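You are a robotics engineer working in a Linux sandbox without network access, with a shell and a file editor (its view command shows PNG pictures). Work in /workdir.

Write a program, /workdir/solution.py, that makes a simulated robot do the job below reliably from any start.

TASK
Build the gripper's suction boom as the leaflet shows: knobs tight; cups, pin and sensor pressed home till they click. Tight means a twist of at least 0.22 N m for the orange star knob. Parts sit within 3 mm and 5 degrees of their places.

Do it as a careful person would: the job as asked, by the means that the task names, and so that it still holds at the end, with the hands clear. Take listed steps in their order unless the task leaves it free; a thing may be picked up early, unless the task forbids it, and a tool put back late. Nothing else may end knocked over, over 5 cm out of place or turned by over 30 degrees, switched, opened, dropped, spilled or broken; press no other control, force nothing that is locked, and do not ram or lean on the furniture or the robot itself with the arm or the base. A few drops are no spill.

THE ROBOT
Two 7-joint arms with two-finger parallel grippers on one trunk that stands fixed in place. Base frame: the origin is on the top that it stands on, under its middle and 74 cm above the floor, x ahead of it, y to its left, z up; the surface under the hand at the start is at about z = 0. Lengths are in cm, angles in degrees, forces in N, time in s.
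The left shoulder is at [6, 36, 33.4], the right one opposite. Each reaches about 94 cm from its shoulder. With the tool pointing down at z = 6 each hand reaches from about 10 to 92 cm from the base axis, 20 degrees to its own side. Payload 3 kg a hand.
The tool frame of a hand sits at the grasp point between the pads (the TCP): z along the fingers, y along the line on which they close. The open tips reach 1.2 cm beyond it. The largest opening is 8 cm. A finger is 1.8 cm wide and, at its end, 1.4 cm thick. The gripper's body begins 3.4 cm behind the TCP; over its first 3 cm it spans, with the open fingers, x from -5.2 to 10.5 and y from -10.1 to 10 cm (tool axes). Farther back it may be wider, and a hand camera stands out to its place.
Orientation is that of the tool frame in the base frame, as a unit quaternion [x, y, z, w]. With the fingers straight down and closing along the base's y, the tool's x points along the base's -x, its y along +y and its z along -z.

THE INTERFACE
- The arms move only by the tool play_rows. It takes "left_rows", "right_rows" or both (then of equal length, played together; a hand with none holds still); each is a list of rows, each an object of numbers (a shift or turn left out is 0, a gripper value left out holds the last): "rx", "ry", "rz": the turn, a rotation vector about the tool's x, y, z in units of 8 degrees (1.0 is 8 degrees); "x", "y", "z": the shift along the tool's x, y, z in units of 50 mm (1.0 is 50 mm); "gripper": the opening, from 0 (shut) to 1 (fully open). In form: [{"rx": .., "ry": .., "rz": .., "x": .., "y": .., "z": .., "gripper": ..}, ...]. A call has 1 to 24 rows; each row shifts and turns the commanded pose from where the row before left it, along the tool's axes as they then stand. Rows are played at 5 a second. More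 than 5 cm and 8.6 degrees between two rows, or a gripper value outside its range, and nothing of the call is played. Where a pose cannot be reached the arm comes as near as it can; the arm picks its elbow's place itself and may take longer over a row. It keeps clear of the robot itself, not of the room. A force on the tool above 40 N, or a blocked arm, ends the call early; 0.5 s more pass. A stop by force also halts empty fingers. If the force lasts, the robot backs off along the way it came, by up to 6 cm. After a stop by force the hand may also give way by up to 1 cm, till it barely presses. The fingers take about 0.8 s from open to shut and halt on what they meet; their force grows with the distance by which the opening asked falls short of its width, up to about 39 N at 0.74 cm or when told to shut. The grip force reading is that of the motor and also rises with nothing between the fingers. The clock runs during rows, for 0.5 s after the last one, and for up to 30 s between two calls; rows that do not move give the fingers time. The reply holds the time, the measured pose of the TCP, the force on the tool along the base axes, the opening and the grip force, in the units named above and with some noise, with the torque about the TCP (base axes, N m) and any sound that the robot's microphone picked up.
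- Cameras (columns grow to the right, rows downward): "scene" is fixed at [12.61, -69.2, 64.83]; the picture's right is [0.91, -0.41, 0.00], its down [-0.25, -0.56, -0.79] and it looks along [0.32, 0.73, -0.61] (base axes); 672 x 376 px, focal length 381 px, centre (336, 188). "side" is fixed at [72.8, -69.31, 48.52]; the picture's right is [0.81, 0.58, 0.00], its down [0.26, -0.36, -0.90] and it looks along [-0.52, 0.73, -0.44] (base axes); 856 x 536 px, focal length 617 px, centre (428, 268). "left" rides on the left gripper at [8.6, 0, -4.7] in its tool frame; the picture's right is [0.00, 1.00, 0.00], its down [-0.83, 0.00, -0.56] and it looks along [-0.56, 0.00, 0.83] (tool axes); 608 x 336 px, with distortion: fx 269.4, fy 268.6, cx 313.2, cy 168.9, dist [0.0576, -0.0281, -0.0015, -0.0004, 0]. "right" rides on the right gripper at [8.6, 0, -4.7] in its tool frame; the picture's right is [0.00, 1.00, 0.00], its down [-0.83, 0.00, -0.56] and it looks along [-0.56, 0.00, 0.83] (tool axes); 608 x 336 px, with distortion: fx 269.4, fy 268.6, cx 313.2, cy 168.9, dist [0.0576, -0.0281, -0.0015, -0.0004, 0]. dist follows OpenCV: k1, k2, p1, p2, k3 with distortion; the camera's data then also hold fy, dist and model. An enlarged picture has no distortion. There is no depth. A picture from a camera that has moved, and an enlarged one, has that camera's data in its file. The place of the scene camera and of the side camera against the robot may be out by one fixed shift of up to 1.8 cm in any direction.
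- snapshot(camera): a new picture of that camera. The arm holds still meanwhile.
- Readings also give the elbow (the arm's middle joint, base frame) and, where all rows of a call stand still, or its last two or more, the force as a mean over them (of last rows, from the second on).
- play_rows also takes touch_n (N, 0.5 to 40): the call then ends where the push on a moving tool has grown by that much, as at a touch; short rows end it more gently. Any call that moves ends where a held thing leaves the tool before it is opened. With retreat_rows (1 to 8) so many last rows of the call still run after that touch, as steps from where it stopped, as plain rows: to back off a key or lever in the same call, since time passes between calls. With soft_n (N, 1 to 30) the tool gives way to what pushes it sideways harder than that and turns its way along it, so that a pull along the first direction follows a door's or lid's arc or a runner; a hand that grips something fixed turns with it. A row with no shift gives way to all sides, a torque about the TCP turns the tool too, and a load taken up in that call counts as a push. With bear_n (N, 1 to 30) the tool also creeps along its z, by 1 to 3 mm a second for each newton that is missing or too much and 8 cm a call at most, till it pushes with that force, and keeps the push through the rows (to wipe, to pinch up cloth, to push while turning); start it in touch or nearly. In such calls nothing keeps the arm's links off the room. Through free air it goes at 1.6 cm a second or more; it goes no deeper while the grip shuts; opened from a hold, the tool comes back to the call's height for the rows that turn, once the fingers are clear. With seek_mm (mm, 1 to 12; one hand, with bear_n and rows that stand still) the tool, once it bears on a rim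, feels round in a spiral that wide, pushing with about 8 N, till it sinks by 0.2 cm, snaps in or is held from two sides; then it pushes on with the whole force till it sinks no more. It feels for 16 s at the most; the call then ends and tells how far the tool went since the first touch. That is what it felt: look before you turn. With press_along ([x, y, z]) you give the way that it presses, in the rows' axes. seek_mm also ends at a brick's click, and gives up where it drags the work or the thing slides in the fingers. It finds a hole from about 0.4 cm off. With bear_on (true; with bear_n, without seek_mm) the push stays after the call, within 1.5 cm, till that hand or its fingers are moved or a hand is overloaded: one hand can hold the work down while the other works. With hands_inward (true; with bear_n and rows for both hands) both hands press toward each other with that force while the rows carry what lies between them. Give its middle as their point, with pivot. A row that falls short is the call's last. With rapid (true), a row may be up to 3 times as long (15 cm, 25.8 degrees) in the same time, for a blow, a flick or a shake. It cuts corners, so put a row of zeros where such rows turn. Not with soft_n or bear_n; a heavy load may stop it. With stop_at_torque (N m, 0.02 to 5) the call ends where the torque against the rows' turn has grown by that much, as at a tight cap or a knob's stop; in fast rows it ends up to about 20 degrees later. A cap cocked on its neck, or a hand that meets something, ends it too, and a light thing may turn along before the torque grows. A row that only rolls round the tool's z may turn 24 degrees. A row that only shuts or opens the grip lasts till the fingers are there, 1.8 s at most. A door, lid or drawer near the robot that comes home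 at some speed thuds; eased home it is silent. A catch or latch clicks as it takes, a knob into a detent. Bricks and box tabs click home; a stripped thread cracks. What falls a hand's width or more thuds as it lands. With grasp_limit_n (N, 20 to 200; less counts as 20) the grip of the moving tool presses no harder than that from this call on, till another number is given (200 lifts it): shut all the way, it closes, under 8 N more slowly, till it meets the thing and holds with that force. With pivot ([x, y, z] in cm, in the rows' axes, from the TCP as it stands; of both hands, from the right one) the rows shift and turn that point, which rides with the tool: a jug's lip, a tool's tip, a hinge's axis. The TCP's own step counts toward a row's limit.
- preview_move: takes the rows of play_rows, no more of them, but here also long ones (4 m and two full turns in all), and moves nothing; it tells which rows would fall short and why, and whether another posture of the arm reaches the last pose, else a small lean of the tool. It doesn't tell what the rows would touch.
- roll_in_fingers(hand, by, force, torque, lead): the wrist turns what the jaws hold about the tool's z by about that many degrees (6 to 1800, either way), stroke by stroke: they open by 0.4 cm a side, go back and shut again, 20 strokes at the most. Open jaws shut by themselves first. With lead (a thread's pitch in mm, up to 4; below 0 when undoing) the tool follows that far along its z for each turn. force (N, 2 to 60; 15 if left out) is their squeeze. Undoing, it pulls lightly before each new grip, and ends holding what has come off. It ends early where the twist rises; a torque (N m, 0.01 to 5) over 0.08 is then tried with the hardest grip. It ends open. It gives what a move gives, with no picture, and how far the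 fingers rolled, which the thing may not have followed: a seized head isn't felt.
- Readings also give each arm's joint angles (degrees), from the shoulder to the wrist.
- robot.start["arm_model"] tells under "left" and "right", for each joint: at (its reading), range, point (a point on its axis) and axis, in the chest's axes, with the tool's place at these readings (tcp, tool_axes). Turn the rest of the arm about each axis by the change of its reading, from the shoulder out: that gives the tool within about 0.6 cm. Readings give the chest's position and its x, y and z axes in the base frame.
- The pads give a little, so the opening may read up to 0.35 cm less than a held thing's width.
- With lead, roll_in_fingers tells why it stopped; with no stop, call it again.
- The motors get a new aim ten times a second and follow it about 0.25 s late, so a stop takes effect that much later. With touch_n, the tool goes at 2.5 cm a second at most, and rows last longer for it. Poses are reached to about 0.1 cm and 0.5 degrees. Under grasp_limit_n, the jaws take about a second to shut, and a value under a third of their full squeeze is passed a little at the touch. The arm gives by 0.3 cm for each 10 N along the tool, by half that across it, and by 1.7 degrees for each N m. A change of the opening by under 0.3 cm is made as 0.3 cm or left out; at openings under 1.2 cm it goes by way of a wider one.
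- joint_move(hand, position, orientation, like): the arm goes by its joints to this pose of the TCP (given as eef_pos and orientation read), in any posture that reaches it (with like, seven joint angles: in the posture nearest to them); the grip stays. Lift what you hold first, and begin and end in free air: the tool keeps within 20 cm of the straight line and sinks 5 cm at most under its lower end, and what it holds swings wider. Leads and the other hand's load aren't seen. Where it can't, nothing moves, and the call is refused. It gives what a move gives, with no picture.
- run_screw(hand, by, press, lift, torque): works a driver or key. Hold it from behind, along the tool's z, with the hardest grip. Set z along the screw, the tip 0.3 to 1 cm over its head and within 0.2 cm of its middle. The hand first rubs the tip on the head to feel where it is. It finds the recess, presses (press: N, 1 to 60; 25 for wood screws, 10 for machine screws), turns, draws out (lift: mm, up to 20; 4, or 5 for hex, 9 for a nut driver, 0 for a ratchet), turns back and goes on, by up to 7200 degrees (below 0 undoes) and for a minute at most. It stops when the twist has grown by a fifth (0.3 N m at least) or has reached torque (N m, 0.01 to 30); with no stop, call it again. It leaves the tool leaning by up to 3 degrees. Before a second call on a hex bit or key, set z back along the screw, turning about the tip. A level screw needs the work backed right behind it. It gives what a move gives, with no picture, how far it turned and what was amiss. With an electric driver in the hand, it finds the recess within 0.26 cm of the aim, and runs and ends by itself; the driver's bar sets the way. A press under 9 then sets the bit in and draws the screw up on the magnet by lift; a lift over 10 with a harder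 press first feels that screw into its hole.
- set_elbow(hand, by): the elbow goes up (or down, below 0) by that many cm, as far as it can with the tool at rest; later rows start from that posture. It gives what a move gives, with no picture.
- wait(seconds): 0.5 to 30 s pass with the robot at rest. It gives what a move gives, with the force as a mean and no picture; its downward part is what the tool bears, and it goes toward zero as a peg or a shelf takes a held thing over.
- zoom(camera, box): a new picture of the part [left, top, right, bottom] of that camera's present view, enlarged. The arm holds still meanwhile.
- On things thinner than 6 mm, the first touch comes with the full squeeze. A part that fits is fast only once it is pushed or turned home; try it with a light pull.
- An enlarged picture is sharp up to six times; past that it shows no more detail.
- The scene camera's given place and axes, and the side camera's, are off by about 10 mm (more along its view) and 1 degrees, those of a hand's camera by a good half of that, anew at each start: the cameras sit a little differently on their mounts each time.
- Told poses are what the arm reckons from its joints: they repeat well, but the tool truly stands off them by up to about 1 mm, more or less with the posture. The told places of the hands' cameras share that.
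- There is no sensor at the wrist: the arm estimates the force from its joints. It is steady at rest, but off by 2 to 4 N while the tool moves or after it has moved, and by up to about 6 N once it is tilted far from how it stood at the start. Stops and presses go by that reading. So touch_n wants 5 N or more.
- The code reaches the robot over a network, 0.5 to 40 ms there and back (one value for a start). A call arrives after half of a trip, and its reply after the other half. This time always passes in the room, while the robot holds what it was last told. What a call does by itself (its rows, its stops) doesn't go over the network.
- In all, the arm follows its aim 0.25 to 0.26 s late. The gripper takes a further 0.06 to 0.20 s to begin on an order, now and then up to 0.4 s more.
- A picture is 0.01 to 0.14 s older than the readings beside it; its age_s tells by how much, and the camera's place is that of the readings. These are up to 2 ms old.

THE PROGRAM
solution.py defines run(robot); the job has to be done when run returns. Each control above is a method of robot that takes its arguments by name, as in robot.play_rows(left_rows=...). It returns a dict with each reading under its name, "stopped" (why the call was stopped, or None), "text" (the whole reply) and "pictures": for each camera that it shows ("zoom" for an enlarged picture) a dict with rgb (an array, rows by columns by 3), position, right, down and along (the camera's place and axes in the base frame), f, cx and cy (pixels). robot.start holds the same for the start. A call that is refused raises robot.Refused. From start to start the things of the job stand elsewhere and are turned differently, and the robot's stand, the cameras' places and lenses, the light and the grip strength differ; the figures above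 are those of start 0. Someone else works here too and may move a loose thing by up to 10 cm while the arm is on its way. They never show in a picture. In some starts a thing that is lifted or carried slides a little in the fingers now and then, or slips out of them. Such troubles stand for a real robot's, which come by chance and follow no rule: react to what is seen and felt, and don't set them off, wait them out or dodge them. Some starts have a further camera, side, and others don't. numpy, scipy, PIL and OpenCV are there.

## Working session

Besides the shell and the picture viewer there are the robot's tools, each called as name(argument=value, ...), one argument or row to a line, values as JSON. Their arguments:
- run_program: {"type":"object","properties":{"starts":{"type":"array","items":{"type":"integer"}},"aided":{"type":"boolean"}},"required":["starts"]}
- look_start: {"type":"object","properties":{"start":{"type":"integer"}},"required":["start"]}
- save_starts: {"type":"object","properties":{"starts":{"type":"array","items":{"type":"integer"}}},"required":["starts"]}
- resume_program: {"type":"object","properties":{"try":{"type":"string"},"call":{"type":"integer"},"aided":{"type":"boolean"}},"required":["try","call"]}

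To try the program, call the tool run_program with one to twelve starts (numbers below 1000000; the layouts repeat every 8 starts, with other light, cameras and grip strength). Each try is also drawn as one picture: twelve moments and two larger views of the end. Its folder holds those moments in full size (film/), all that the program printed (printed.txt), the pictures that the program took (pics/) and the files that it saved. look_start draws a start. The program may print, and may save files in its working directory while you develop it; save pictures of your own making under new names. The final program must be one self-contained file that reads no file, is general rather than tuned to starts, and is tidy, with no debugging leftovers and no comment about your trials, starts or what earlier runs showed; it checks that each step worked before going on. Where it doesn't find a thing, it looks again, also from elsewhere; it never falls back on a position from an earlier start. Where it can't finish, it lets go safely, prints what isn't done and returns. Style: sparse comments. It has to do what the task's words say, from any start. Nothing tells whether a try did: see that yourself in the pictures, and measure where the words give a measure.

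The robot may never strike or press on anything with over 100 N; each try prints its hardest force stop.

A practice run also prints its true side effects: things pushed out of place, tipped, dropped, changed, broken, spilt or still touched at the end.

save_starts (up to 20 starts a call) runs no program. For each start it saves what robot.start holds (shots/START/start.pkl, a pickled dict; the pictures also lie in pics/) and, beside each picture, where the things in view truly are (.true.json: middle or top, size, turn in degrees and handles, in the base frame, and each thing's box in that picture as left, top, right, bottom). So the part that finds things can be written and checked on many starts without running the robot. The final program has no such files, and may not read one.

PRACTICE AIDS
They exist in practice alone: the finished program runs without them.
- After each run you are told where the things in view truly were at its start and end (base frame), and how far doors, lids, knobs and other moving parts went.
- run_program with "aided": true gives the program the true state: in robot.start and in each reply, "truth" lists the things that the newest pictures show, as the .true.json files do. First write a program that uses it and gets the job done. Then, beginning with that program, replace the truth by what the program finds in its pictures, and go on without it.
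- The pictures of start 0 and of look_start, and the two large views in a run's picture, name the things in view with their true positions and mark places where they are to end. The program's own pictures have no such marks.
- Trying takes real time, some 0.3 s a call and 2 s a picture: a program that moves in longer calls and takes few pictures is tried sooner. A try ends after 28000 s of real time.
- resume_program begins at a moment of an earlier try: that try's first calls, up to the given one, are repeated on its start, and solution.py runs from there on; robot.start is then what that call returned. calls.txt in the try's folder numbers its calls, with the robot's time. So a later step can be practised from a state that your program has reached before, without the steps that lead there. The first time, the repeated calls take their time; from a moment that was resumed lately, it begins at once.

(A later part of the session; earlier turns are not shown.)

run_program(
  starts=[69,70,71,72,73,74,75,76,77,78,79,80],
  aided=true,
)

```text
start 69: the program ran to its end; ended at 2147 s after 1366 calls; force stops 0; side effects: none; picture: runs/043_start69/film.png
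truly, at the start (base frame, cm): black cup arm middle [17.7, 21.8, 3.7], turned -59.0 degrees; yellow stem spring middle [39.2, 21.0, 1.7], turned -70.0 degrees; black cup arm middle [30.6, 22.5, 3.7], turned -90.0 degrees; yellow stem spring middle [45.6, 18.6, 1.7], turned -88.0 degrees; black cup arm middle [35.7, 40.3, 3.7], turned -96.0 degrees; yellow stem spring middle [32.1, 34.8, 1.7], turned -59.0 degrees; red locator block middle [28.1, -38.5, 1.5], turned -96.0 degrees; blue bellows cup middle [43.0, -29.0, 2.9], turned -90.0 degrees; blue bellows cup middle [43.0, -37.0, 2.9], turned -90.0 degrees; blue bellows cup middle [43.0, -45.0, 2.9], turned -90.0 degrees; tall locating pin middle [26.0, -47.0, 5.6], turned -90.0 degrees; orange-tipped sensor middle [32.0, -47.0, 4.6], turned -90.0 degrees; orange star knob middle [41.5, 12.4, 1.2], turned -113.0 degrees; orange star knob middle [37.1, -4.5, 1.2], turned -93.0 degrees; orange star knob middle [43.2, 2.2, 1.2], turned -56.0 degrees; orange star knob middle [43.5, -9.5, 1.2], turned -110.0 degrees
truly, at the end (base frame, cm): black cup arm middle [32.3, -23.5, 8.9], turned -90.0 degrees; yellow stem spring middle [34.9, 9.5, 9.9], turned 122.0 degrees; black cup arm middle [27.7, -12.5, 8.9], turned 90.0 degrees; yellow stem spring middle [25.1, -12.4, 9.9], turned 165.0 degrees; black cup arm middle [32.3, 9.5, 8.9], turned -90.0 degrees; yellow stem spring middle [34.9, -23.5, 9.9], turned 153.0 degrees; red locator block middle [30.0, -1.5, 6.7], turned -90.0 degrees; blue bellows cup middle [35.0, -23.5, 13.7], turned -76.0 degrees; blue bellows cup middle [25.0, -12.5, 13.7], turned -45.0 degrees; blue bellows cup middle [35.0, 9.5, 13.7], turned -30.0 degrees; tall locating pin middle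 [25.0, -1.5, 12.2], turned 16.0 degrees; orange-tipped sensor middle [35.0, -1.5, 11.2], turned 14.0 degrees; orange star knob middle [30.0, -23.5, 9.4], turned -133.0 degrees; orange star knob middle [30.0, -1.5, 9.4], turned -17.0 degrees; orange star knob middle [30.0, -12.5, 9.4], turned -88.0 degrees; orange star knob middle [30.0, 9.5, 9.4], turned -150.0 degrees
The boom is built.

start 70: the program ran to its end; ended at 3396 s after 2191 calls; force stops 3, the hardest at 40 N; side effects: none; picture: runs/043_start70/film.png
truly, at the start (base frame, cm): black cup arm middle [17.4, 19.3, 3.7], turned -123.0 degrees; yellow stem spring middle [43.0, 18.6, 1.7], turned -92.0 degrees; black cup arm middle [30.5, 23.6, 3.7], turned -68.0 degrees; yellow stem spring middle [46.7, 27.1, 1.7], turned -101.0 degrees; black cup arm middle [31.8, 34.4, 3.7], turned -79.0 degrees; yellow stem spring middle [51.8, 28.9, 1.7], turned -115.0 degrees; red locator block middle [32.3, -33.4, 1.5], turned -88.0 degrees; blue bellows cup middle [43.0, -29.0, 2.9], turned -90.0 degrees; blue bellows cup middle [43.0, -37.0, 2.9], turned -90.0 degrees; blue bellows cup middle [43.0, -45.0, 2.9], turned -90.0 degrees; tall locating pin middle [26.0, -47.0, 5.6], turned -90.0 degrees; orange-tipped sensor middle [32.0, -47.0, 4.6], turned -90.0 degrees; orange star knob middle [34.1, -3.4, 1.2], turned -84.0 degrees; orange star knob middle [42.3, 6.7, 1.2], turned -87.0 degrees; orange star knob middle [39.9, -6.1, 1.2], turned -92.0 degrees; orange star knob middle [45.7, -5.9, 1.2], turned -115.0 degrees
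truly, at the end (base frame, cm): black cup arm middle [32.3, -23.5, 8.9], turned -90.0 degrees; yellow stem spring middle [35.1, 9.6, 9.9], turned -36.0 degrees; black cup arm middle [32.3, 9.6, 8.9], turned -90.0 degrees; yellow stem spring middle [35.1, -23.5, 9.9], turned -180.0 degrees; black cup arm middle [27.7, -12.6, 8.9], turned 90.0 degrees; yellow stem spring middle [25.1, -12.6, 9.9], turned 141.0 degrees; red locator block middle [30.0, -1.5, 6.7], turned -90.0 degrees; blue bellows cup middle [35.0, -23.5, 13.7], turned -75.0 degrees; blue bellows cup middle [25.0, -12.6, 13.7], turned -45.0 degrees; blue bellows cup middle [35.0, 9.6, 13.7], turned -21.0 degrees; tall locating pin middle [25.1, -1.5, 12.2], turned 15.0 degrees; orange-tipped sensor middle [35.0, -1.5, 11.2], turned 14.0 degrees; orange star knob middle [30.0, 9.5, 9.4], turned -94.0 degrees; orange star knob middle [30.0, -12.5, 9.4], turned -155.0 degrees; orange star knob middle [30.0, -23.5, 9.4], turned -94.0 degrees; orange star knob middle [30.0, -1.5, 9.4], turned -19.0 degrees
The boom is built.

start 71: the program ran to its end; ended at 1804 s after 2228 calls; force stops 16, the hardest at 184 N; side effects: none; picture: runs/043_start71/film.png
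truly, at the start (base frame, cm): black cup arm middle [21.7, 30.0, 3.7], turned -91.0 degrees; yellow stem spring middle [38.8, 27.3, 1.7], turned -87.0 degrees; black cup arm middle [25.1, 39.1, 3.7], turned -93.0 degrees; yellow stem spring middle [49.7, 36.0, 1.7], turned -117.0 degrees; black cup arm middle [31.6, 46.8, 3.7], turned -64.0 degrees; yellow stem spring middle [47.1, 30.5, 1.7], turned -76.0 degrees; red locator block middle [28.5, -27.2, 1.5], turned -68.0 degrees; blue bellows cup middle [43.0, -19.0, 2.9], turned -90.0 degrees; blue bellows cup middle [43.0, -27.0, 2.9], turned -90.0 degrees; blue bellows cup middle [43.0, -35.0, 2.9], turned -90.0 degrees; tall locating pin middle [26.0, -37.0, 5.6], turned -90.0 degrees; orange-tipped sensor middle [32.0, -37.0, 4.6], turned -90.0 degrees; orange star knob middle [42.2, 22.7, 1.2], turned -82.0 degrees; orange star knob middle [33.6, 14.2, 1.2], turned -71.0 degrees; orange star knob middle [36.4, 7.8, 1.2], turned -97.0 degrees; orange star knob middle [36.8, -7.4, 1.2], turned -116.0 degrees
truly, at the end (base frame, cm): black cup arm middle [32.3, -13.6, 8.9], turned -90.0 degrees; yellow stem spring middle [38.8, 27.3, 1.7], turned -87.0 degrees; black cup arm middle [27.7, -2.6, 8.9], turned 90.0 degrees; yellow stem spring middle [49.7, 36.0, 1.7], turned -117.0 degrees; black cup arm middle [32.3, 19.5, 8.9], turned -90.0 degrees; yellow stem spring middle [51.2, 24.7, 1.7], turned -77.0 degrees; red locator block middle [30.0, 8.5, 6.7], turned -91.0 degrees; blue bellows cup middle [43.0, -19.0, 2.9], turned -90.0 degrees; blue bellows cup middle [43.0, -27.0, 2.9], turned -90.0 degrees; blue bellows cup middle [43.0, -35.0, 2.9], turned -90.0 degrees; tall locating pin middle [26.0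, -37.0, 5.6], turned -90.0 degrees; orange-tipped sensor middle [32.0, -37.0, 4.6], turned -90.0 degrees; orange star knob middle [42.2, 22.7, 1.2], turned -82.0 degrees; orange star knob middle [55.8, 49.0, 1.2], turned -60.0 degrees; orange star knob middle [30.0, 19.5, 10.1], turned -76.0 degrees; orange star knob middle [42.0, -5.0, 1.2], turned -89.0 degrees
Stopped: the knob could not be brought to stud 1
Not done: the knob at stud 1 is not mounted; the knob at stud 2 is not mounted; the knob at stud 3 is not mounted; the knob at stud 4 is not mounted; the spring at stud 1 is not mounted; the spring at stud 3 is not mounted; the spring at stud 4 is not mounted; the cup at stud 1 is not mounted; the cup at stud 3 is not mounted; the cup at stud 4 is not mounted; the sensor at stud 2 is not mounted; the pin at stud 2 is not mounted

start 72: the program ran to its end; ended at 2500 s after 1609 calls; force stops 0; side effects: none; picture: runs/043_start72/film.png
truly, at the start (base frame, cm): black cup arm middle [29.5, 30.5, 3.7], turned -88.0 degrees; yellow stem spring middle [41.3, 29.7, 1.7], turned -90.0 degrees; black cup arm middle [29.9, 38.3, 3.7], turned -87.0 degrees; yellow stem spring middle [40.6, 36.3, 1.7], turned -73.0 degrees; black cup arm middle [40.3, 50.4, 3.7], turned -60.0 degrees; yellow stem spring middle [44.6, 39.7, 1.7], turned -78.0 degrees; red locator block middle [26.0, -28.3, 1.5], turned -91.0 degrees; blue bellows cup middle [43.0, -19.0, 2.9], turned -90.0 degrees; blue bellows cup middle [43.0, -27.0, 2.9], turned -90.0 degrees; blue bellows cup middle [43.0, -35.0, 2.9], turned -90.0 degrees; tall locating pin middle [26.0, -37.0, 5.6], turned -90.0 degrees; orange-tipped sensor middle [32.0, -37.0, 4.6], turned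 -90.0 degrees; orange star knob middle [45.7, 20.9, 1.2], turned -68.0 degrees; orange star knob middle [38.1, -1.1, 1.2], turned -70.0 degrees; orange star knob middle [38.9, 16.4, 1.2], turned -90.0 degrees; orange star knob middle [47.0, 9.4, 1.2], turned -112.0 degrees
truly, at the end (base frame, cm): black cup arm middle [32.3, -13.5, 8.9], turned -90.0 degrees; yellow stem spring middle [35.1, -13.5, 9.9], turned -123.0 degrees; black cup arm middle [32.3, 19.5, 8.9], turned -90.0 degrees; yellow stem spring middle [25.0, -2.5, 9.9], turned 75.0 degrees; black cup arm middle [27.7, -2.5, 8.9], turned 91.0 degrees; yellow stem spring middle [35.1, 19.5, 9.9], turned -108.0 degrees; red locator block middle [30.0, 8.5, 6.7], turned -90.0 degrees; blue bellows cup middle [35.0, -13.5, 13.7], turned -135.0 degrees; blue bellows cup middle [25.0, -2.5, 13.7], turned -74.0 degrees; blue bellows cup middle [35.0, 19.5, 13.7], turned -30.0 degrees; tall locating pin middle [24.9, 8.5, 12.2], turned -75.0 degrees; orange-tipped sensor middle [35.0, 8.5, 11.2], turned 16.0 degrees; orange star knob middle [30.0, -13.5, 9.4], turned -152.0 degrees; orange star knob middle [30.0, -2.5, 9.4], turned -93.0 degrees; orange star knob middle [30.0, 8.5, 9.4], turned 85.0 degrees; orange star knob middle [30.0, 19.5, 9.4], turned -93.0 degrees
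The boom is built.

start 73: the program ran to its end; ended at 2709 s after 1760 calls; force stops 0; side effects: none; picture: runs/043_start73/film.png
truly, at the start (base frame, cm): black cup arm middle [26.8, 48.5, 3.7], turned -79.0 degrees; yellow stem spring middle [35.2, 40.4, 1.7], turned -66.0 degrees; black cup arm middle [12.0, 51.4, 3.7], turned -98.0 degrees; yellow stem spring middle [35.3, 46.1, 1.7], turned -71.0 degrees; black cup arm middle [20.0, 60.2, 3.7], turned -61.0 degrees; yellow stem spring middle [35.6, 60.6, 1.7], turned -94.0 degrees; red locator block middle [24.0, -10.5, 1.5], turned -114.0 degrees; blue bellows cup middle [38.0, -4.0, 2.9], turned -90.0 degrees; blue bellows cup middle [38.0, -12.0, 2.9], turned -90.0 degrees; blue bellows cup middle [38.0, -20.0, 2.9], turned -90.0 degrees; tall locating pin middle [21.0, -22.0, 5.6], turned -90.0 degrees; orange-tipped sensor middle [27.0, -22.0, 4.6], turned -90.0 degrees; orange star knob middle [39.1, 33.3, 1.2], turned -100.0 degrees; orange star knob middle [29.1, 15.1, 1.2], turned -127.0 degrees; orange star knob middle [32.4, 31.9, 1.2], turned -70.0 degrees; orange star knob middle [32.4, 5.7, 1.2], turned -121.0 degrees
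truly, at the end (base frame, cm): black cup arm middle [22.8, 12.5, 8.9], turned 90.0 degrees; yellow stem spring middle [30.1, 1.5, 9.9], turned -54.0 degrees; black cup arm middle [27.3, 1.5, 8.9], turned -90.0 degrees; yellow stem spring middle [20.0, 12.5, 9.9], turned -115.0 degrees; black cup arm middle [27.3, 34.5, 8.9], turned -90.0 degrees; yellow stem spring middle [30.0, 34.5, 9.9], turned -124.0 degrees; red locator block middle [25.0, 23.4, 6.7], turned -90.0 degrees; blue bellows cup middle [30.0, 1.5, 13.7], turned -120.0 degrees; blue bellows cup middle [20.1, 12.5, 13.7], turned -164.0 degrees; blue bellows cup middle [30.0, 34.5, 13.7], turned -44.0 degrees; tall locating pin middle [20.0, 23.4, 12.2], turned -135.0 degrees; orange-tipped sensor middle [30.0, 23.4, 11.2], turned 75.0 degrees; orange star knob middle [25.0, 1.5, 9.4], turned 35.0 degrees; orange star knob middle [25.0, 34.5, 9.4], turned -176.0 degrees; orange star knob middle [25.0, 12.5, 9.4], turned -31.0 degrees; orange star knob middle [25.0, 23.5, 9.4], turned -17.0 degrees
The boom is built.

start 74: the program ran to its end; ended at 1865 s after 1175 calls; force stops 0; side effects: none; picture: runs/043_start74/film.png
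truly, at the start (base frame, cm): black cup arm middle [29.2, 33.1, 3.7], turned -96.0 degrees; yellow stem spring middle [50.0, 24.2, 1.7], turned -117.0 degrees; black cup arm middle [24.5, 40.8, 3.7], turned -93.0 degrees; yellow stem spring middle [48.3, 33.0, 1.7], turned -63.0 degrees; black cup arm middle [34.3, 49.0, 3.7], turned -103.0 degrees; yellow stem spring middle [47.5, 42.1, 1.7], turned -62.0 degrees; red locator block middle [28.7, -28.5, 1.5], turned -85.0 degrees; blue bellows cup middle [43.0, -19.0, 2.9], turned -90.0 degrees; blue bellows cup middle [43.0, -27.0, 2.9], turned -90.0 degrees; blue bellows cup middle [43.0, -35.0, 2.9], turned -90.0 degrees; tall locating pin middle [26.0, -37.0, 5.6], turned -90.0 degrees; orange-tipped sensor middle [32.0, -37.0, 4.6], turned -90.0 degrees; orange star knob middle [36.7, 9.4, 1.2], turned -123.0 degrees; orange star knob middle [44.0, 12.4, 1.2], turned -106.0 degrees; orange star knob middle [38.8, 0.6, 1.2], turned -110.0 degrees; orange star knob middle [36.6, -7.3, 1.2], turned -126.0 degrees
truly, at the end (base frame, cm): black cup arm middle [27.7, -2.4, 8.9], turned 90.0 degrees; yellow stem spring middle [35.0, -13.5, 9.9], turned 139.0 degrees; black cup arm middle [32.3, -13.5, 8.9], turned -90.0 degrees; yellow stem spring middle [35.1, 19.5, 9.9], turned -63.0 degrees; black cup arm middle [32.3, 19.5, 8.9], turned -90.0 degrees; yellow stem spring middle [25.1, -2.5, 9.9], turned -165.0 degrees; red locator block middle [30.0, 8.5, 6.7], turned -90.0 degrees; blue bellows cup middle [35.0, -13.6, 13.7], turned -135.0 degrees; blue bellows cup middle [25.0, -2.4, 13.7], turned -75.0 degrees; blue bellows cup middle [35.0, 19.5, 13.7], turned -30.0 degrees; tall locating pin middle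 [25.0, 8.5, 12.2], turned -75.0 degrees; orange-tipped sensor middle [35.0, 8.5, 11.2], turned 17.0 degrees; orange star knob middle [30.0, 19.5, 9.4], turned -88.0 degrees; orange star knob middle [30.0, 8.5, 9.4], turned -147.0 degrees; orange star knob middle [30.0, -13.5, 9.4], turned -162.0 degrees; orange star knob middle [30.0, -2.5, 9.4], turned -160.0 degrees
The boom is built.

start 75: the program ran to its end; ended at 2413 s after 1682 calls; force stops 0; side effects: none; picture: runs/043_start75/film.png
truly, at the start (base frame, cm): black cup arm middle [30.4, 40.5, 3.7], turned -93.0 degrees; yellow stem spring middle [46.1, 37.7, 1.7], turned -50.0 degrees; black cup arm middle [25.5, 50.2, 3.7], turned -94.0 degrees; yellow stem spring middle [34.1, 46.9, 1.7], turned -63.0 degrees; black cup arm middle [31.4, 58.1, 3.7], turned -64.0 degrees; yellow stem spring middle [40.6, 54.6, 1.7], turned -107.0 degrees; red locator block middle [15.3, -15.1, 1.5], turned -105.0 degrees; blue bellows cup middle [43.0, -9.0, 2.9], turned -90.0 degrees; blue bellows cup middle [43.0, -17.0, 2.9], turned -90.0 degrees; blue bellows cup middle [43.0, -25.0, 2.9], turned -90.0 degrees; tall locating pin middle [26.0, -27.0, 5.6], turned -90.0 degrees; orange-tipped sensor middle [32.0, -27.0, 4.6], turned -90.0 degrees; orange star knob middle [35.3, 24.3, 1.2], turned -90.0 degrees; orange star knob middle [42.5, 26.4, 1.2], turned -52.0 degrees; orange star knob middle [45.8, 20.2, 1.2], turned -69.0 degrees; orange star knob middle [46.4, 10.3, 1.2], turned -108.0 degrees
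truly, at the end (base frame, cm): black cup arm middle [32.3, -3.5, 8.9], turned -90.0 degrees; yellow stem spring middle [25.0, 7.5, 9.9], turned -155.0 degrees; black cup arm middle [27.7, 7.5, 8.9], turned 90.0 degrees; yellow stem spring middle [35.0, -3.5, 9.9], turned 102.0 degrees; black cup arm middle [32.3, 29.5, 8.9], turned -90.0 degrees; yellow stem spring middle [35.0, 29.5, 9.9], turned -138.0 degrees; red locator block middle [30.0, 18.5, 6.7], turned -90.0 degrees; blue bellows cup middle [35.0, -3.6, 13.7], turned -135.0 degrees; blue bellows cup middle [35.0, 29.5, 13.7], turned -12.0 degrees; blue bellows cup middle [25.0, 7.5, 13.7], turned -34.0 degrees; tall locating pin middle [25.0, 18.6, 12.2], turned -121.0 degrees; orange-tipped sensor middle [35.0, 18.5, 11.2], turned -16.0 degrees; orange star knob middle [30.0, 18.5, 9.4], turned -141.0 degrees; orange star knob middle [30.0, 7.5, 9.4], turned -104.0 degrees; orange star knob middle [30.0, -3.5, 9.4], turned 35.0 degrees; orange star knob middle [30.0, 29.5, 9.4], turned 24.0 degrees
The boom is built.

start 76: the program ran to its end; ended at 2179 s after 1801 calls; force stops 8, the hardest at 73 N; side effects: none; picture: runs/043_start76/film.png
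truly, at the start (base frame, cm): black cup arm middle [25.9, 38.2, 3.7], turned -96.0 degrees; yellow stem spring middle [42.8, 29.1, 1.7], turned -74.0 degrees; black cup arm middle [29.3, 44.0, 3.7], turned -90.0 degrees; yellow stem spring middle [35.7, 35.2, 1.7], turned -80.0 degrees; black cup arm middle [19.3, 49.9, 3.7], turned -97.0 degrees; yellow stem spring middle [40.9, 38.5, 1.7], turned -127.0 degrees; red locator block middle [26.1, -22.2, 1.5], turned -111.0 degrees; blue bellows cup middle [43.0, -14.0, 2.9], turned -90.0 degrees; blue bellows cup middle [43.0, -22.0, 2.9], turned -90.0 degrees; blue bellows cup middle [43.0, -30.0, 2.9], turned -90.0 degrees; tall locating pin middle [26.0, -32.0, 5.6], turned -90.0 degrees; orange-tipped sensor middle [32.0, -32.0, 4.6], turned -90.0 degrees; orange star knob middle [38.1, 16.6, 1.2], turned -110.0 degrees; orange star knob middle [38.8, 5.2, 1.2], turned -73.0 degrees; orange star knob middle [41.2, 22.8, 1.2], turned -118.0 degrees; orange star knob middle [33.9, -1.9, 1.2], turned -117.0 degrees
truly, at the end (base frame, cm): black cup arm middle [27.7, 2.5, 8.9], turned 90.0 degrees; yellow stem spring middle [40.2, 27.9, 1.7], turned -43.0 degrees; black cup arm middle [32.3, 24.5, 8.9], turned -90.0 degrees; yellow stem spring middle [35.7, 35.2, 1.7], turned -80.0 degrees; black cup arm middle [32.3, -8.5, 8.9], turned -90.0 degrees; yellow stem spring middle [40.9, 38.5, 1.7], turned -127.0 degrees; red locator block middle [30.0, 13.5, 6.7], turned -90.0 degrees; blue bellows cup middle [43.0, -14.0, 2.9], turned -90.0 degrees; blue bellows cup middle [43.0, -22.0, 2.9], turned -90.0 degrees; blue bellows cup middle [43.0, -30.0, 2.9], turned -90.0 degrees; tall locating pin middle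 [26.9, -28.9, 1.9], turned 155.0 degrees; orange-tipped sensor middle [32.0, -32.0, 4.6], turned -90.0 degrees; orange star knob middle [30.0, 24.5, 9.4], turned 87.0 degrees; orange star knob middle [38.8, 5.2, 1.2], turned -73.0 degrees; orange star knob middle [56.1, 48.1, 1.2], turned -90.0 degrees; orange star knob middle [30.0, 13.5, 10.0], turned -25.0 degrees
Stopped: the knob could not be brought to stud 2
Not done: the knob at stud 2 is not mounted; the knob at stud 3 is not mounted; the knob at stud 4 is not mounted; the spring at stud 1 is not mounted; the spring at stud 3 is not mounted; the spring at stud 4 is not mounted; the cup at stud 1 is not mounted; the cup at stud 3 is not mounted; the cup at stud 4 is not mounted; the sensor at stud 2 is not mounted; the pin at stud 2 is not mounted

start 77: the program ran to its end; ended at 2214 s after 1731 calls; force stops 0; side effects: sb knob on the floor; picture: runs/043_start77/film.png
truly, at the start (base frame, cm): black cup arm middle [17.7, 21.8, 3.7], turned -59.0 degrees; yellow stem spring middle [39.2, 21.0, 1.7], turned -70.0 degrees; black cup arm middle [30.6, 22.5, 3.7], turned -90.0 degrees; yellow stem spring middle [45.6, 18.6, 1.7], turned -88.0 degrees; black cup arm middle [35.7, 40.3, 3.7], turned -96.0 degrees; yellow stem spring middle [32.1, 34.8, 1.7], turned -59.0 degrees; red locator block middle [28.1, -38.5, 1.5], turned -96.0 degrees; blue bellows cup middle [43.0, -29.0, 2.9], turned -90.0 degrees; blue bellows cup middle [43.0, -37.0, 2.9], turned -90.0 degrees; blue bellows cup middle [43.0, -45.0, 2.9], turned -90.0 degrees; tall locating pin middle [26.0, -47.0, 5.6], turned -90.0 degrees; orange-tipped sensor middle [32.0, -47.0, 4.6], turned -90.0 degrees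; orange star knob middle [41.5, 12.4, 1.2], turned -113.0 degrees; orange star knob middle [37.1, -4.5, 1.2], turned -93.0 degrees; orange star knob middle [43.2, 2.2, 1.2], turned -56.0 degrees; orange star knob middle [43.5, -9.4, 1.2], turned -110.0 degrees
truly, at the end (base frame, cm): black cup arm middle [32.3, -23.5, 8.9], turned -90.0 degrees; yellow stem spring middle [39.2, 21.0, 1.7], turned -70.0 degrees; black cup arm middle [27.7, -12.5, 8.9], turned 90.0 degrees; yellow stem spring middle [45.6, 18.6, 1.7], turned -88.0 degrees; black cup arm middle [32.3, 9.5, 8.9], turned -90.0 degrees; yellow stem spring middle [32.1, 34.8, 1.7], turned -59.0 degrees; red locator block middle [30.0, -1.5, 6.7], turned -91.0 degrees; blue bellows cup middle [43.0, -29.0, 2.9], turned -90.0 degrees; blue bellows cup middle [43.0, -37.0, 2.9], turned -90.0 degrees; blue bellows cup middle [43.0, -45.0, 2.9], turned -90.0 degrees; tall locating pin middle [26.0, -47.0, 5.6], turned -90.0 degrees; orange-tipped sensor middle [32.0, -47.0, 4.6], turned -90.0 degrees; orange star knob middle [30.0, -12.5, 9.4], turned 46.0 degrees; orange star knob middle [-0.4, 93.6, -72.6], turned -128.0 degrees; orange star knob middle [30.0, -1.5, 9.4], turned 39.0 degrees; orange star knob middle [30.0, 9.5, 9.4], turned -154.0 degrees
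Stopped: the knob could not be brought to stud 4
Not done: the knob at stud 4 is not mounted; the spring at stud 1 is not mounted; the spring at stud 3 is not mounted; the spring at stud 4 is not mounted; the cup at stud 1 is not mounted; the cup at stud 3 is not mounted; the cup at stud 4 is not mounted; the sensor at stud 2 is not mounted; the pin at stud 2 is not mounted

start 78: the program ran to its end; ended at 2758 s after 2275 calls; force stops 0; side effects: none; picture: runs/043_start78/film.png
truly, at the start (base frame, cm): black cup arm middle [17.4, 19.3, 3.7], turned -123.0 degrees; yellow stem spring middle [43.0, 18.6, 1.7], turned -92.0 degrees; black cup arm middle [30.5, 23.6, 3.7], turned -68.0 degrees; yellow stem spring middle [46.7, 27.1, 1.7], turned -101.0 degrees; black cup arm middle [31.8, 34.4, 3.7], turned -79.0 degrees; yellow stem spring middle [51.8, 28.9, 1.7], turned -115.0 degrees; red locator block middle [32.3, -33.4, 1.5], turned -88.0 degrees; blue bellows cup middle [43.0, -29.0, 2.9], turned -90.0 degrees; blue bellows cup middle [43.0, -37.0, 2.9], turned -90.0 degrees; blue bellows cup middle [43.0, -45.0, 2.9], turned -90.0 degrees; tall locating pin middle [26.0, -47.0, 5.6], turned -90.0 degrees; orange-tipped sensor middle [32.0, -47.0, 4.6], turned -90.0 degrees; orange star knob middle [34.1, -3.4, 1.2], turned -84.0 degrees; orange star knob middle [42.3, 6.7, 1.2], turned -87.0 degrees; orange star knob middle [39.9, -6.1, 1.2], turned -92.0 degrees; orange star knob middle [45.7, -5.9, 1.2], turned -115.0 degrees
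truly, at the end (base frame, cm): black cup arm middle [32.3, -23.5, 8.9], turned -90.0 degrees; yellow stem spring middle [35.1, -23.5, 9.9], turned -122.0 degrees; black cup arm middle [32.3, 9.5, 8.9], turned -90.0 degrees; yellow stem spring middle [25.0, -12.7, 9.9], turned -176.0 degrees; black cup arm middle [27.7, -12.6, 8.9], turned 91.0 degrees; yellow stem spring middle [35.0, 9.5, 9.9], turned -128.0 degrees; red locator block middle [30.0, -1.6, 6.7], turned -90.0 degrees; blue bellows cup middle [35.0, -23.5, 13.7], turned -78.0 degrees; blue bellows cup middle [25.0, -12.7, 13.7], turned -44.0 degrees; blue bellows cup middle [35.0, 9.5, 13.7], turned -30.0 degrees; tall locating pin middle [25.1, -1.6, 12.2], turned 14.0 degrees; orange-tipped sensor middle [35.0, -1.5, 11.2], turned 13.0 degrees; orange star knob middle [30.0, 9.5, 9.4], turned -93.0 degrees; orange star knob middle [30.0, -12.5, 9.4], turned -161.0 degrees; orange star knob middle [30.0, -23.5, 9.4], turned -148.0 degrees; orange star knob middle [30.0, -1.5, 9.4], turned -16.0 degrees
The boom is built.

start 79: the program ran to its end; ended at 2432 s after 1497 calls; force stops 0; side effects: none; picture: runs/043_start79/film.png
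truly, at the start (base frame, cm): black cup arm middle [21.7, 30.0, 3.7], turned -91.0 degrees; yellow stem spring middle [38.8, 27.3, 1.7], turned -87.0 degrees; black cup arm middle [25.1, 39.1, 3.7], turned -93.0 degrees; yellow stem spring middle [49.7, 36.0, 1.7], turned -117.0 degrees; black cup arm middle [31.6, 46.8, 3.7], turned -64.0 degrees; yellow stem spring middle [47.1, 30.4, 1.7], turned -76.0 degrees; red locator block middle [28.5, -27.2, 1.5], turned -68.0 degrees; blue bellows cup middle [43.0, -19.0, 2.9], turned -90.0 degrees; blue bellows cup middle [43.0, -27.0, 2.9], turned -90.0 degrees; blue bellows cup middle [43.0, -35.0, 2.9], turned -90.0 degrees; tall locating pin middle [26.0, -37.0, 5.6], turned -90.0 degrees; orange-tipped sensor middle [32.0, -37.0, 4.6], turned -90.0 degrees; orange star knob middle [42.2, 22.7, 1.2], turned -82.0 degrees; orange star knob middle [36.4, 7.8, 1.2], turned -97.0 degrees; orange star knob middle [36.8, -7.4, 1.2], turned -116.0 degrees; leaflet middle [63.8, 14.7, 13.3], turned -92.0 degrees
truly, at the end (base frame, cm): black cup arm middle [32.3, -13.5, 8.9], turned -90.0 degrees; yellow stem spring middle [35.0, -13.5, 9.9], turned -103.0 degrees; black cup arm middle [27.7, -2.5, 8.9], turned 90.0 degrees; yellow stem spring middle [35.1, 19.6, 9.9], turned -117.0 degrees; black cup arm middle [32.3, 19.5, 8.9], turned -90.0 degrees; yellow stem spring middle [25.0, -2.4, 9.9], turned -151.0 degrees; red locator block middle [30.0, 8.5, 6.7], turned -90.0 degrees; blue bellows cup middle [35.0, -13.5, 13.7], turned -73.0 degrees; blue bellows cup middle [25.0, -2.5, 13.7], turned -76.0 degrees; blue bellows cup middle [35.0, 19.5, 13.7], turned -30.0 degrees; tall locating pin middle [24.9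, 8.5, 12.2], turned -75.0 degrees; orange-tipped sensor middle [35.0, 8.5, 11.2], turned 16.0 degrees; orange star knob middle [30.0, -13.5, 9.4], turned 74.0 degrees; orange star knob middle [30.0, -2.5, 9.4], turned 90.0 degrees; orange star knob middle [30.0, 19.5, 9.4], turned 151.0 degrees; orange star knob middle [30.0, 8.5, 9.4], turned -28.0 degrees
The boom is built.

start 80: the program ran to its end; ended at 2266 s after 1472 calls; force stops 0; side effects: none; picture: runs/043_start80/film.png
truly, at the start (base frame, cm): black cup arm middle [29.5, 30.5, 3.7], turned -88.0 degrees; yellow stem spring middle [41.3, 29.7, 1.7], turned -90.0 degrees; black cup arm middle [29.9, 38.3, 3.7], turned -87.0 degrees; yellow stem spring middle [40.6, 36.3, 1.7], turned -73.0 degrees; black cup arm middle [40.3, 50.4, 3.7], turned -60.0 degrees; yellow stem spring middle [44.6, 39.7, 1.7], turned -78.0 degrees; red locator block middle [26.0, -28.3, 1.5], turned -91.0 degrees; blue bellows cup middle [43.0, -19.0, 2.9], turned -90.0 degrees; blue bellows cup middle [43.0, -27.0, 2.9], turned -90.0 degrees; blue bellows cup middle [43.0, -35.0, 2.9], turned -90.0 degrees; tall locating pin middle [26.0, -37.0, 5.6], turned -90.0 degrees; orange-tipped sensor middle [32.0, -37.0, 4.6], turned -90.0 degrees; orange star knob middle [45.7, 20.9, 1.2], turned -68.0 degrees; orange star knob middle [38.1, -1.1, 1.2], turned -70.0 degrees; orange star knob middle [38.9, 16.4, 1.2], turned -90.0 degrees; orange star knob middle [47.0, 9.4, 1.2], turned -112.0 degrees
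truly, at the end (base frame, cm): black cup arm middle [32.3, -13.5, 8.9], turned -90.0 degrees; yellow stem spring middle [35.0, -13.5, 9.9], turned 90.0 degrees; black cup arm middle [27.7, -2.6, 8.9], turned 90.0 degrees; yellow stem spring middle [25.1, -2.6, 9.9], turned 100.0 degrees; black cup arm middle [32.3, 19.5, 8.9], turned -90.0 degrees; yellow stem spring middle [35.0, 19.5, 9.9], turned -108.0 degrees; red locator block middle [30.0, 8.4, 6.7], turned -90.0 degrees; blue bellows cup middle [35.0, -13.5, 13.7], turned -135.0 degrees; blue bellows cup middle [25.0, -2.6, 13.7], turned -75.0 degrees; blue bellows cup middle [35.0, 19.5, 13.7], turned -30.0 degrees; tall locating pin middle [25.0, 8.5, 12.2], turned -75.0 degrees; orange-tipped sensor middle [35.0, 8.4, 11.2], turned 0.0 degrees; orange star knob middle [30.0, -2.5, 9.4], turned -153.0 degrees; orange star knob middle [30.0, 19.5, 9.4], turned -92.0 degrees; orange star knob middle [30.0, 8.5, 9.4], turned -32.0 degrees; orange star knob middle [30.0, -13.5, 9.4], turned 84.0 degrees
The boom is built.
```

```bash
cd /workdir && ls runs | tail -15 && cat dev/ev.sh dev/lg.sh dev/show.sh && wc -l dev/p*.py && wc -l runs/043_start71/log.txt
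```

```text
041_start66
042_start67
042_start68
043_start69
043_start70
043_start71
043_start72
043_start73
043_start74
043_start75
043_start76
043_start77
043_start78
043_start79
043_start80
# usage: ev.sh RUNNO -> troubles of each start
for d in /workdir/runs/$1_start*; do echo "== $(basename $d) swings $(grep -c SWING $d/log.txt) elbow $(grep -o '^[0-9]* [0-9]*    l .* E \[[^]]*\]' $d/log.txt | sed 's/.*E \[ *//; s/\]//' | awk '{if($2>m)m=$2}END{print m}') $(grep END $d/log.txt)"
grep "TROUBLE\|REFUSED\|GUARD\|NO ROUTE\|ENTER\|GONE\|SWEEP\|passed its limit\|blocked\|leant\|Error" $d/log.txt | sed 's/the [a-z]* hand was stopped: stopped in row [0-9]* ([a-z]* hand): the held thing left the tool.*/DROP/; s/yaw .*stopped in row//' | cut -c1-${2:-110} | head -${3:-14}; done
# usage: lg.sh RUN  -> log without motion lines
grep -v '^[0-9]* [0-9]*    [lr] [0-9]' /workdir/runs/$1/log.txt | grep -v ' PIC ' | cut -c1-220
# usage: show.sh RUN FROM TO
awk -v a=$2 -v b=$3 '$1>=a && $1<=b' /workdir/runs/$1/log.txt | grep -v " PIC \|preview" | sed "s/; the commanded.*//; s/{'hardest press[^}]*}//; s/the held thing left the tool/LEFT/; s/ (left hand)\| (right hand)//" | cut -c1-${4:-200}
   346 dev/p1_geom.py
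   309 dev/p2_vision.py
   305 dev/p3_motion.py
   333 dev/p4_world.py
   515 dev/p5_plan.py
   760 dev/p6_job.py
  2568 total
1442 runs/043_start71/log.txt
```

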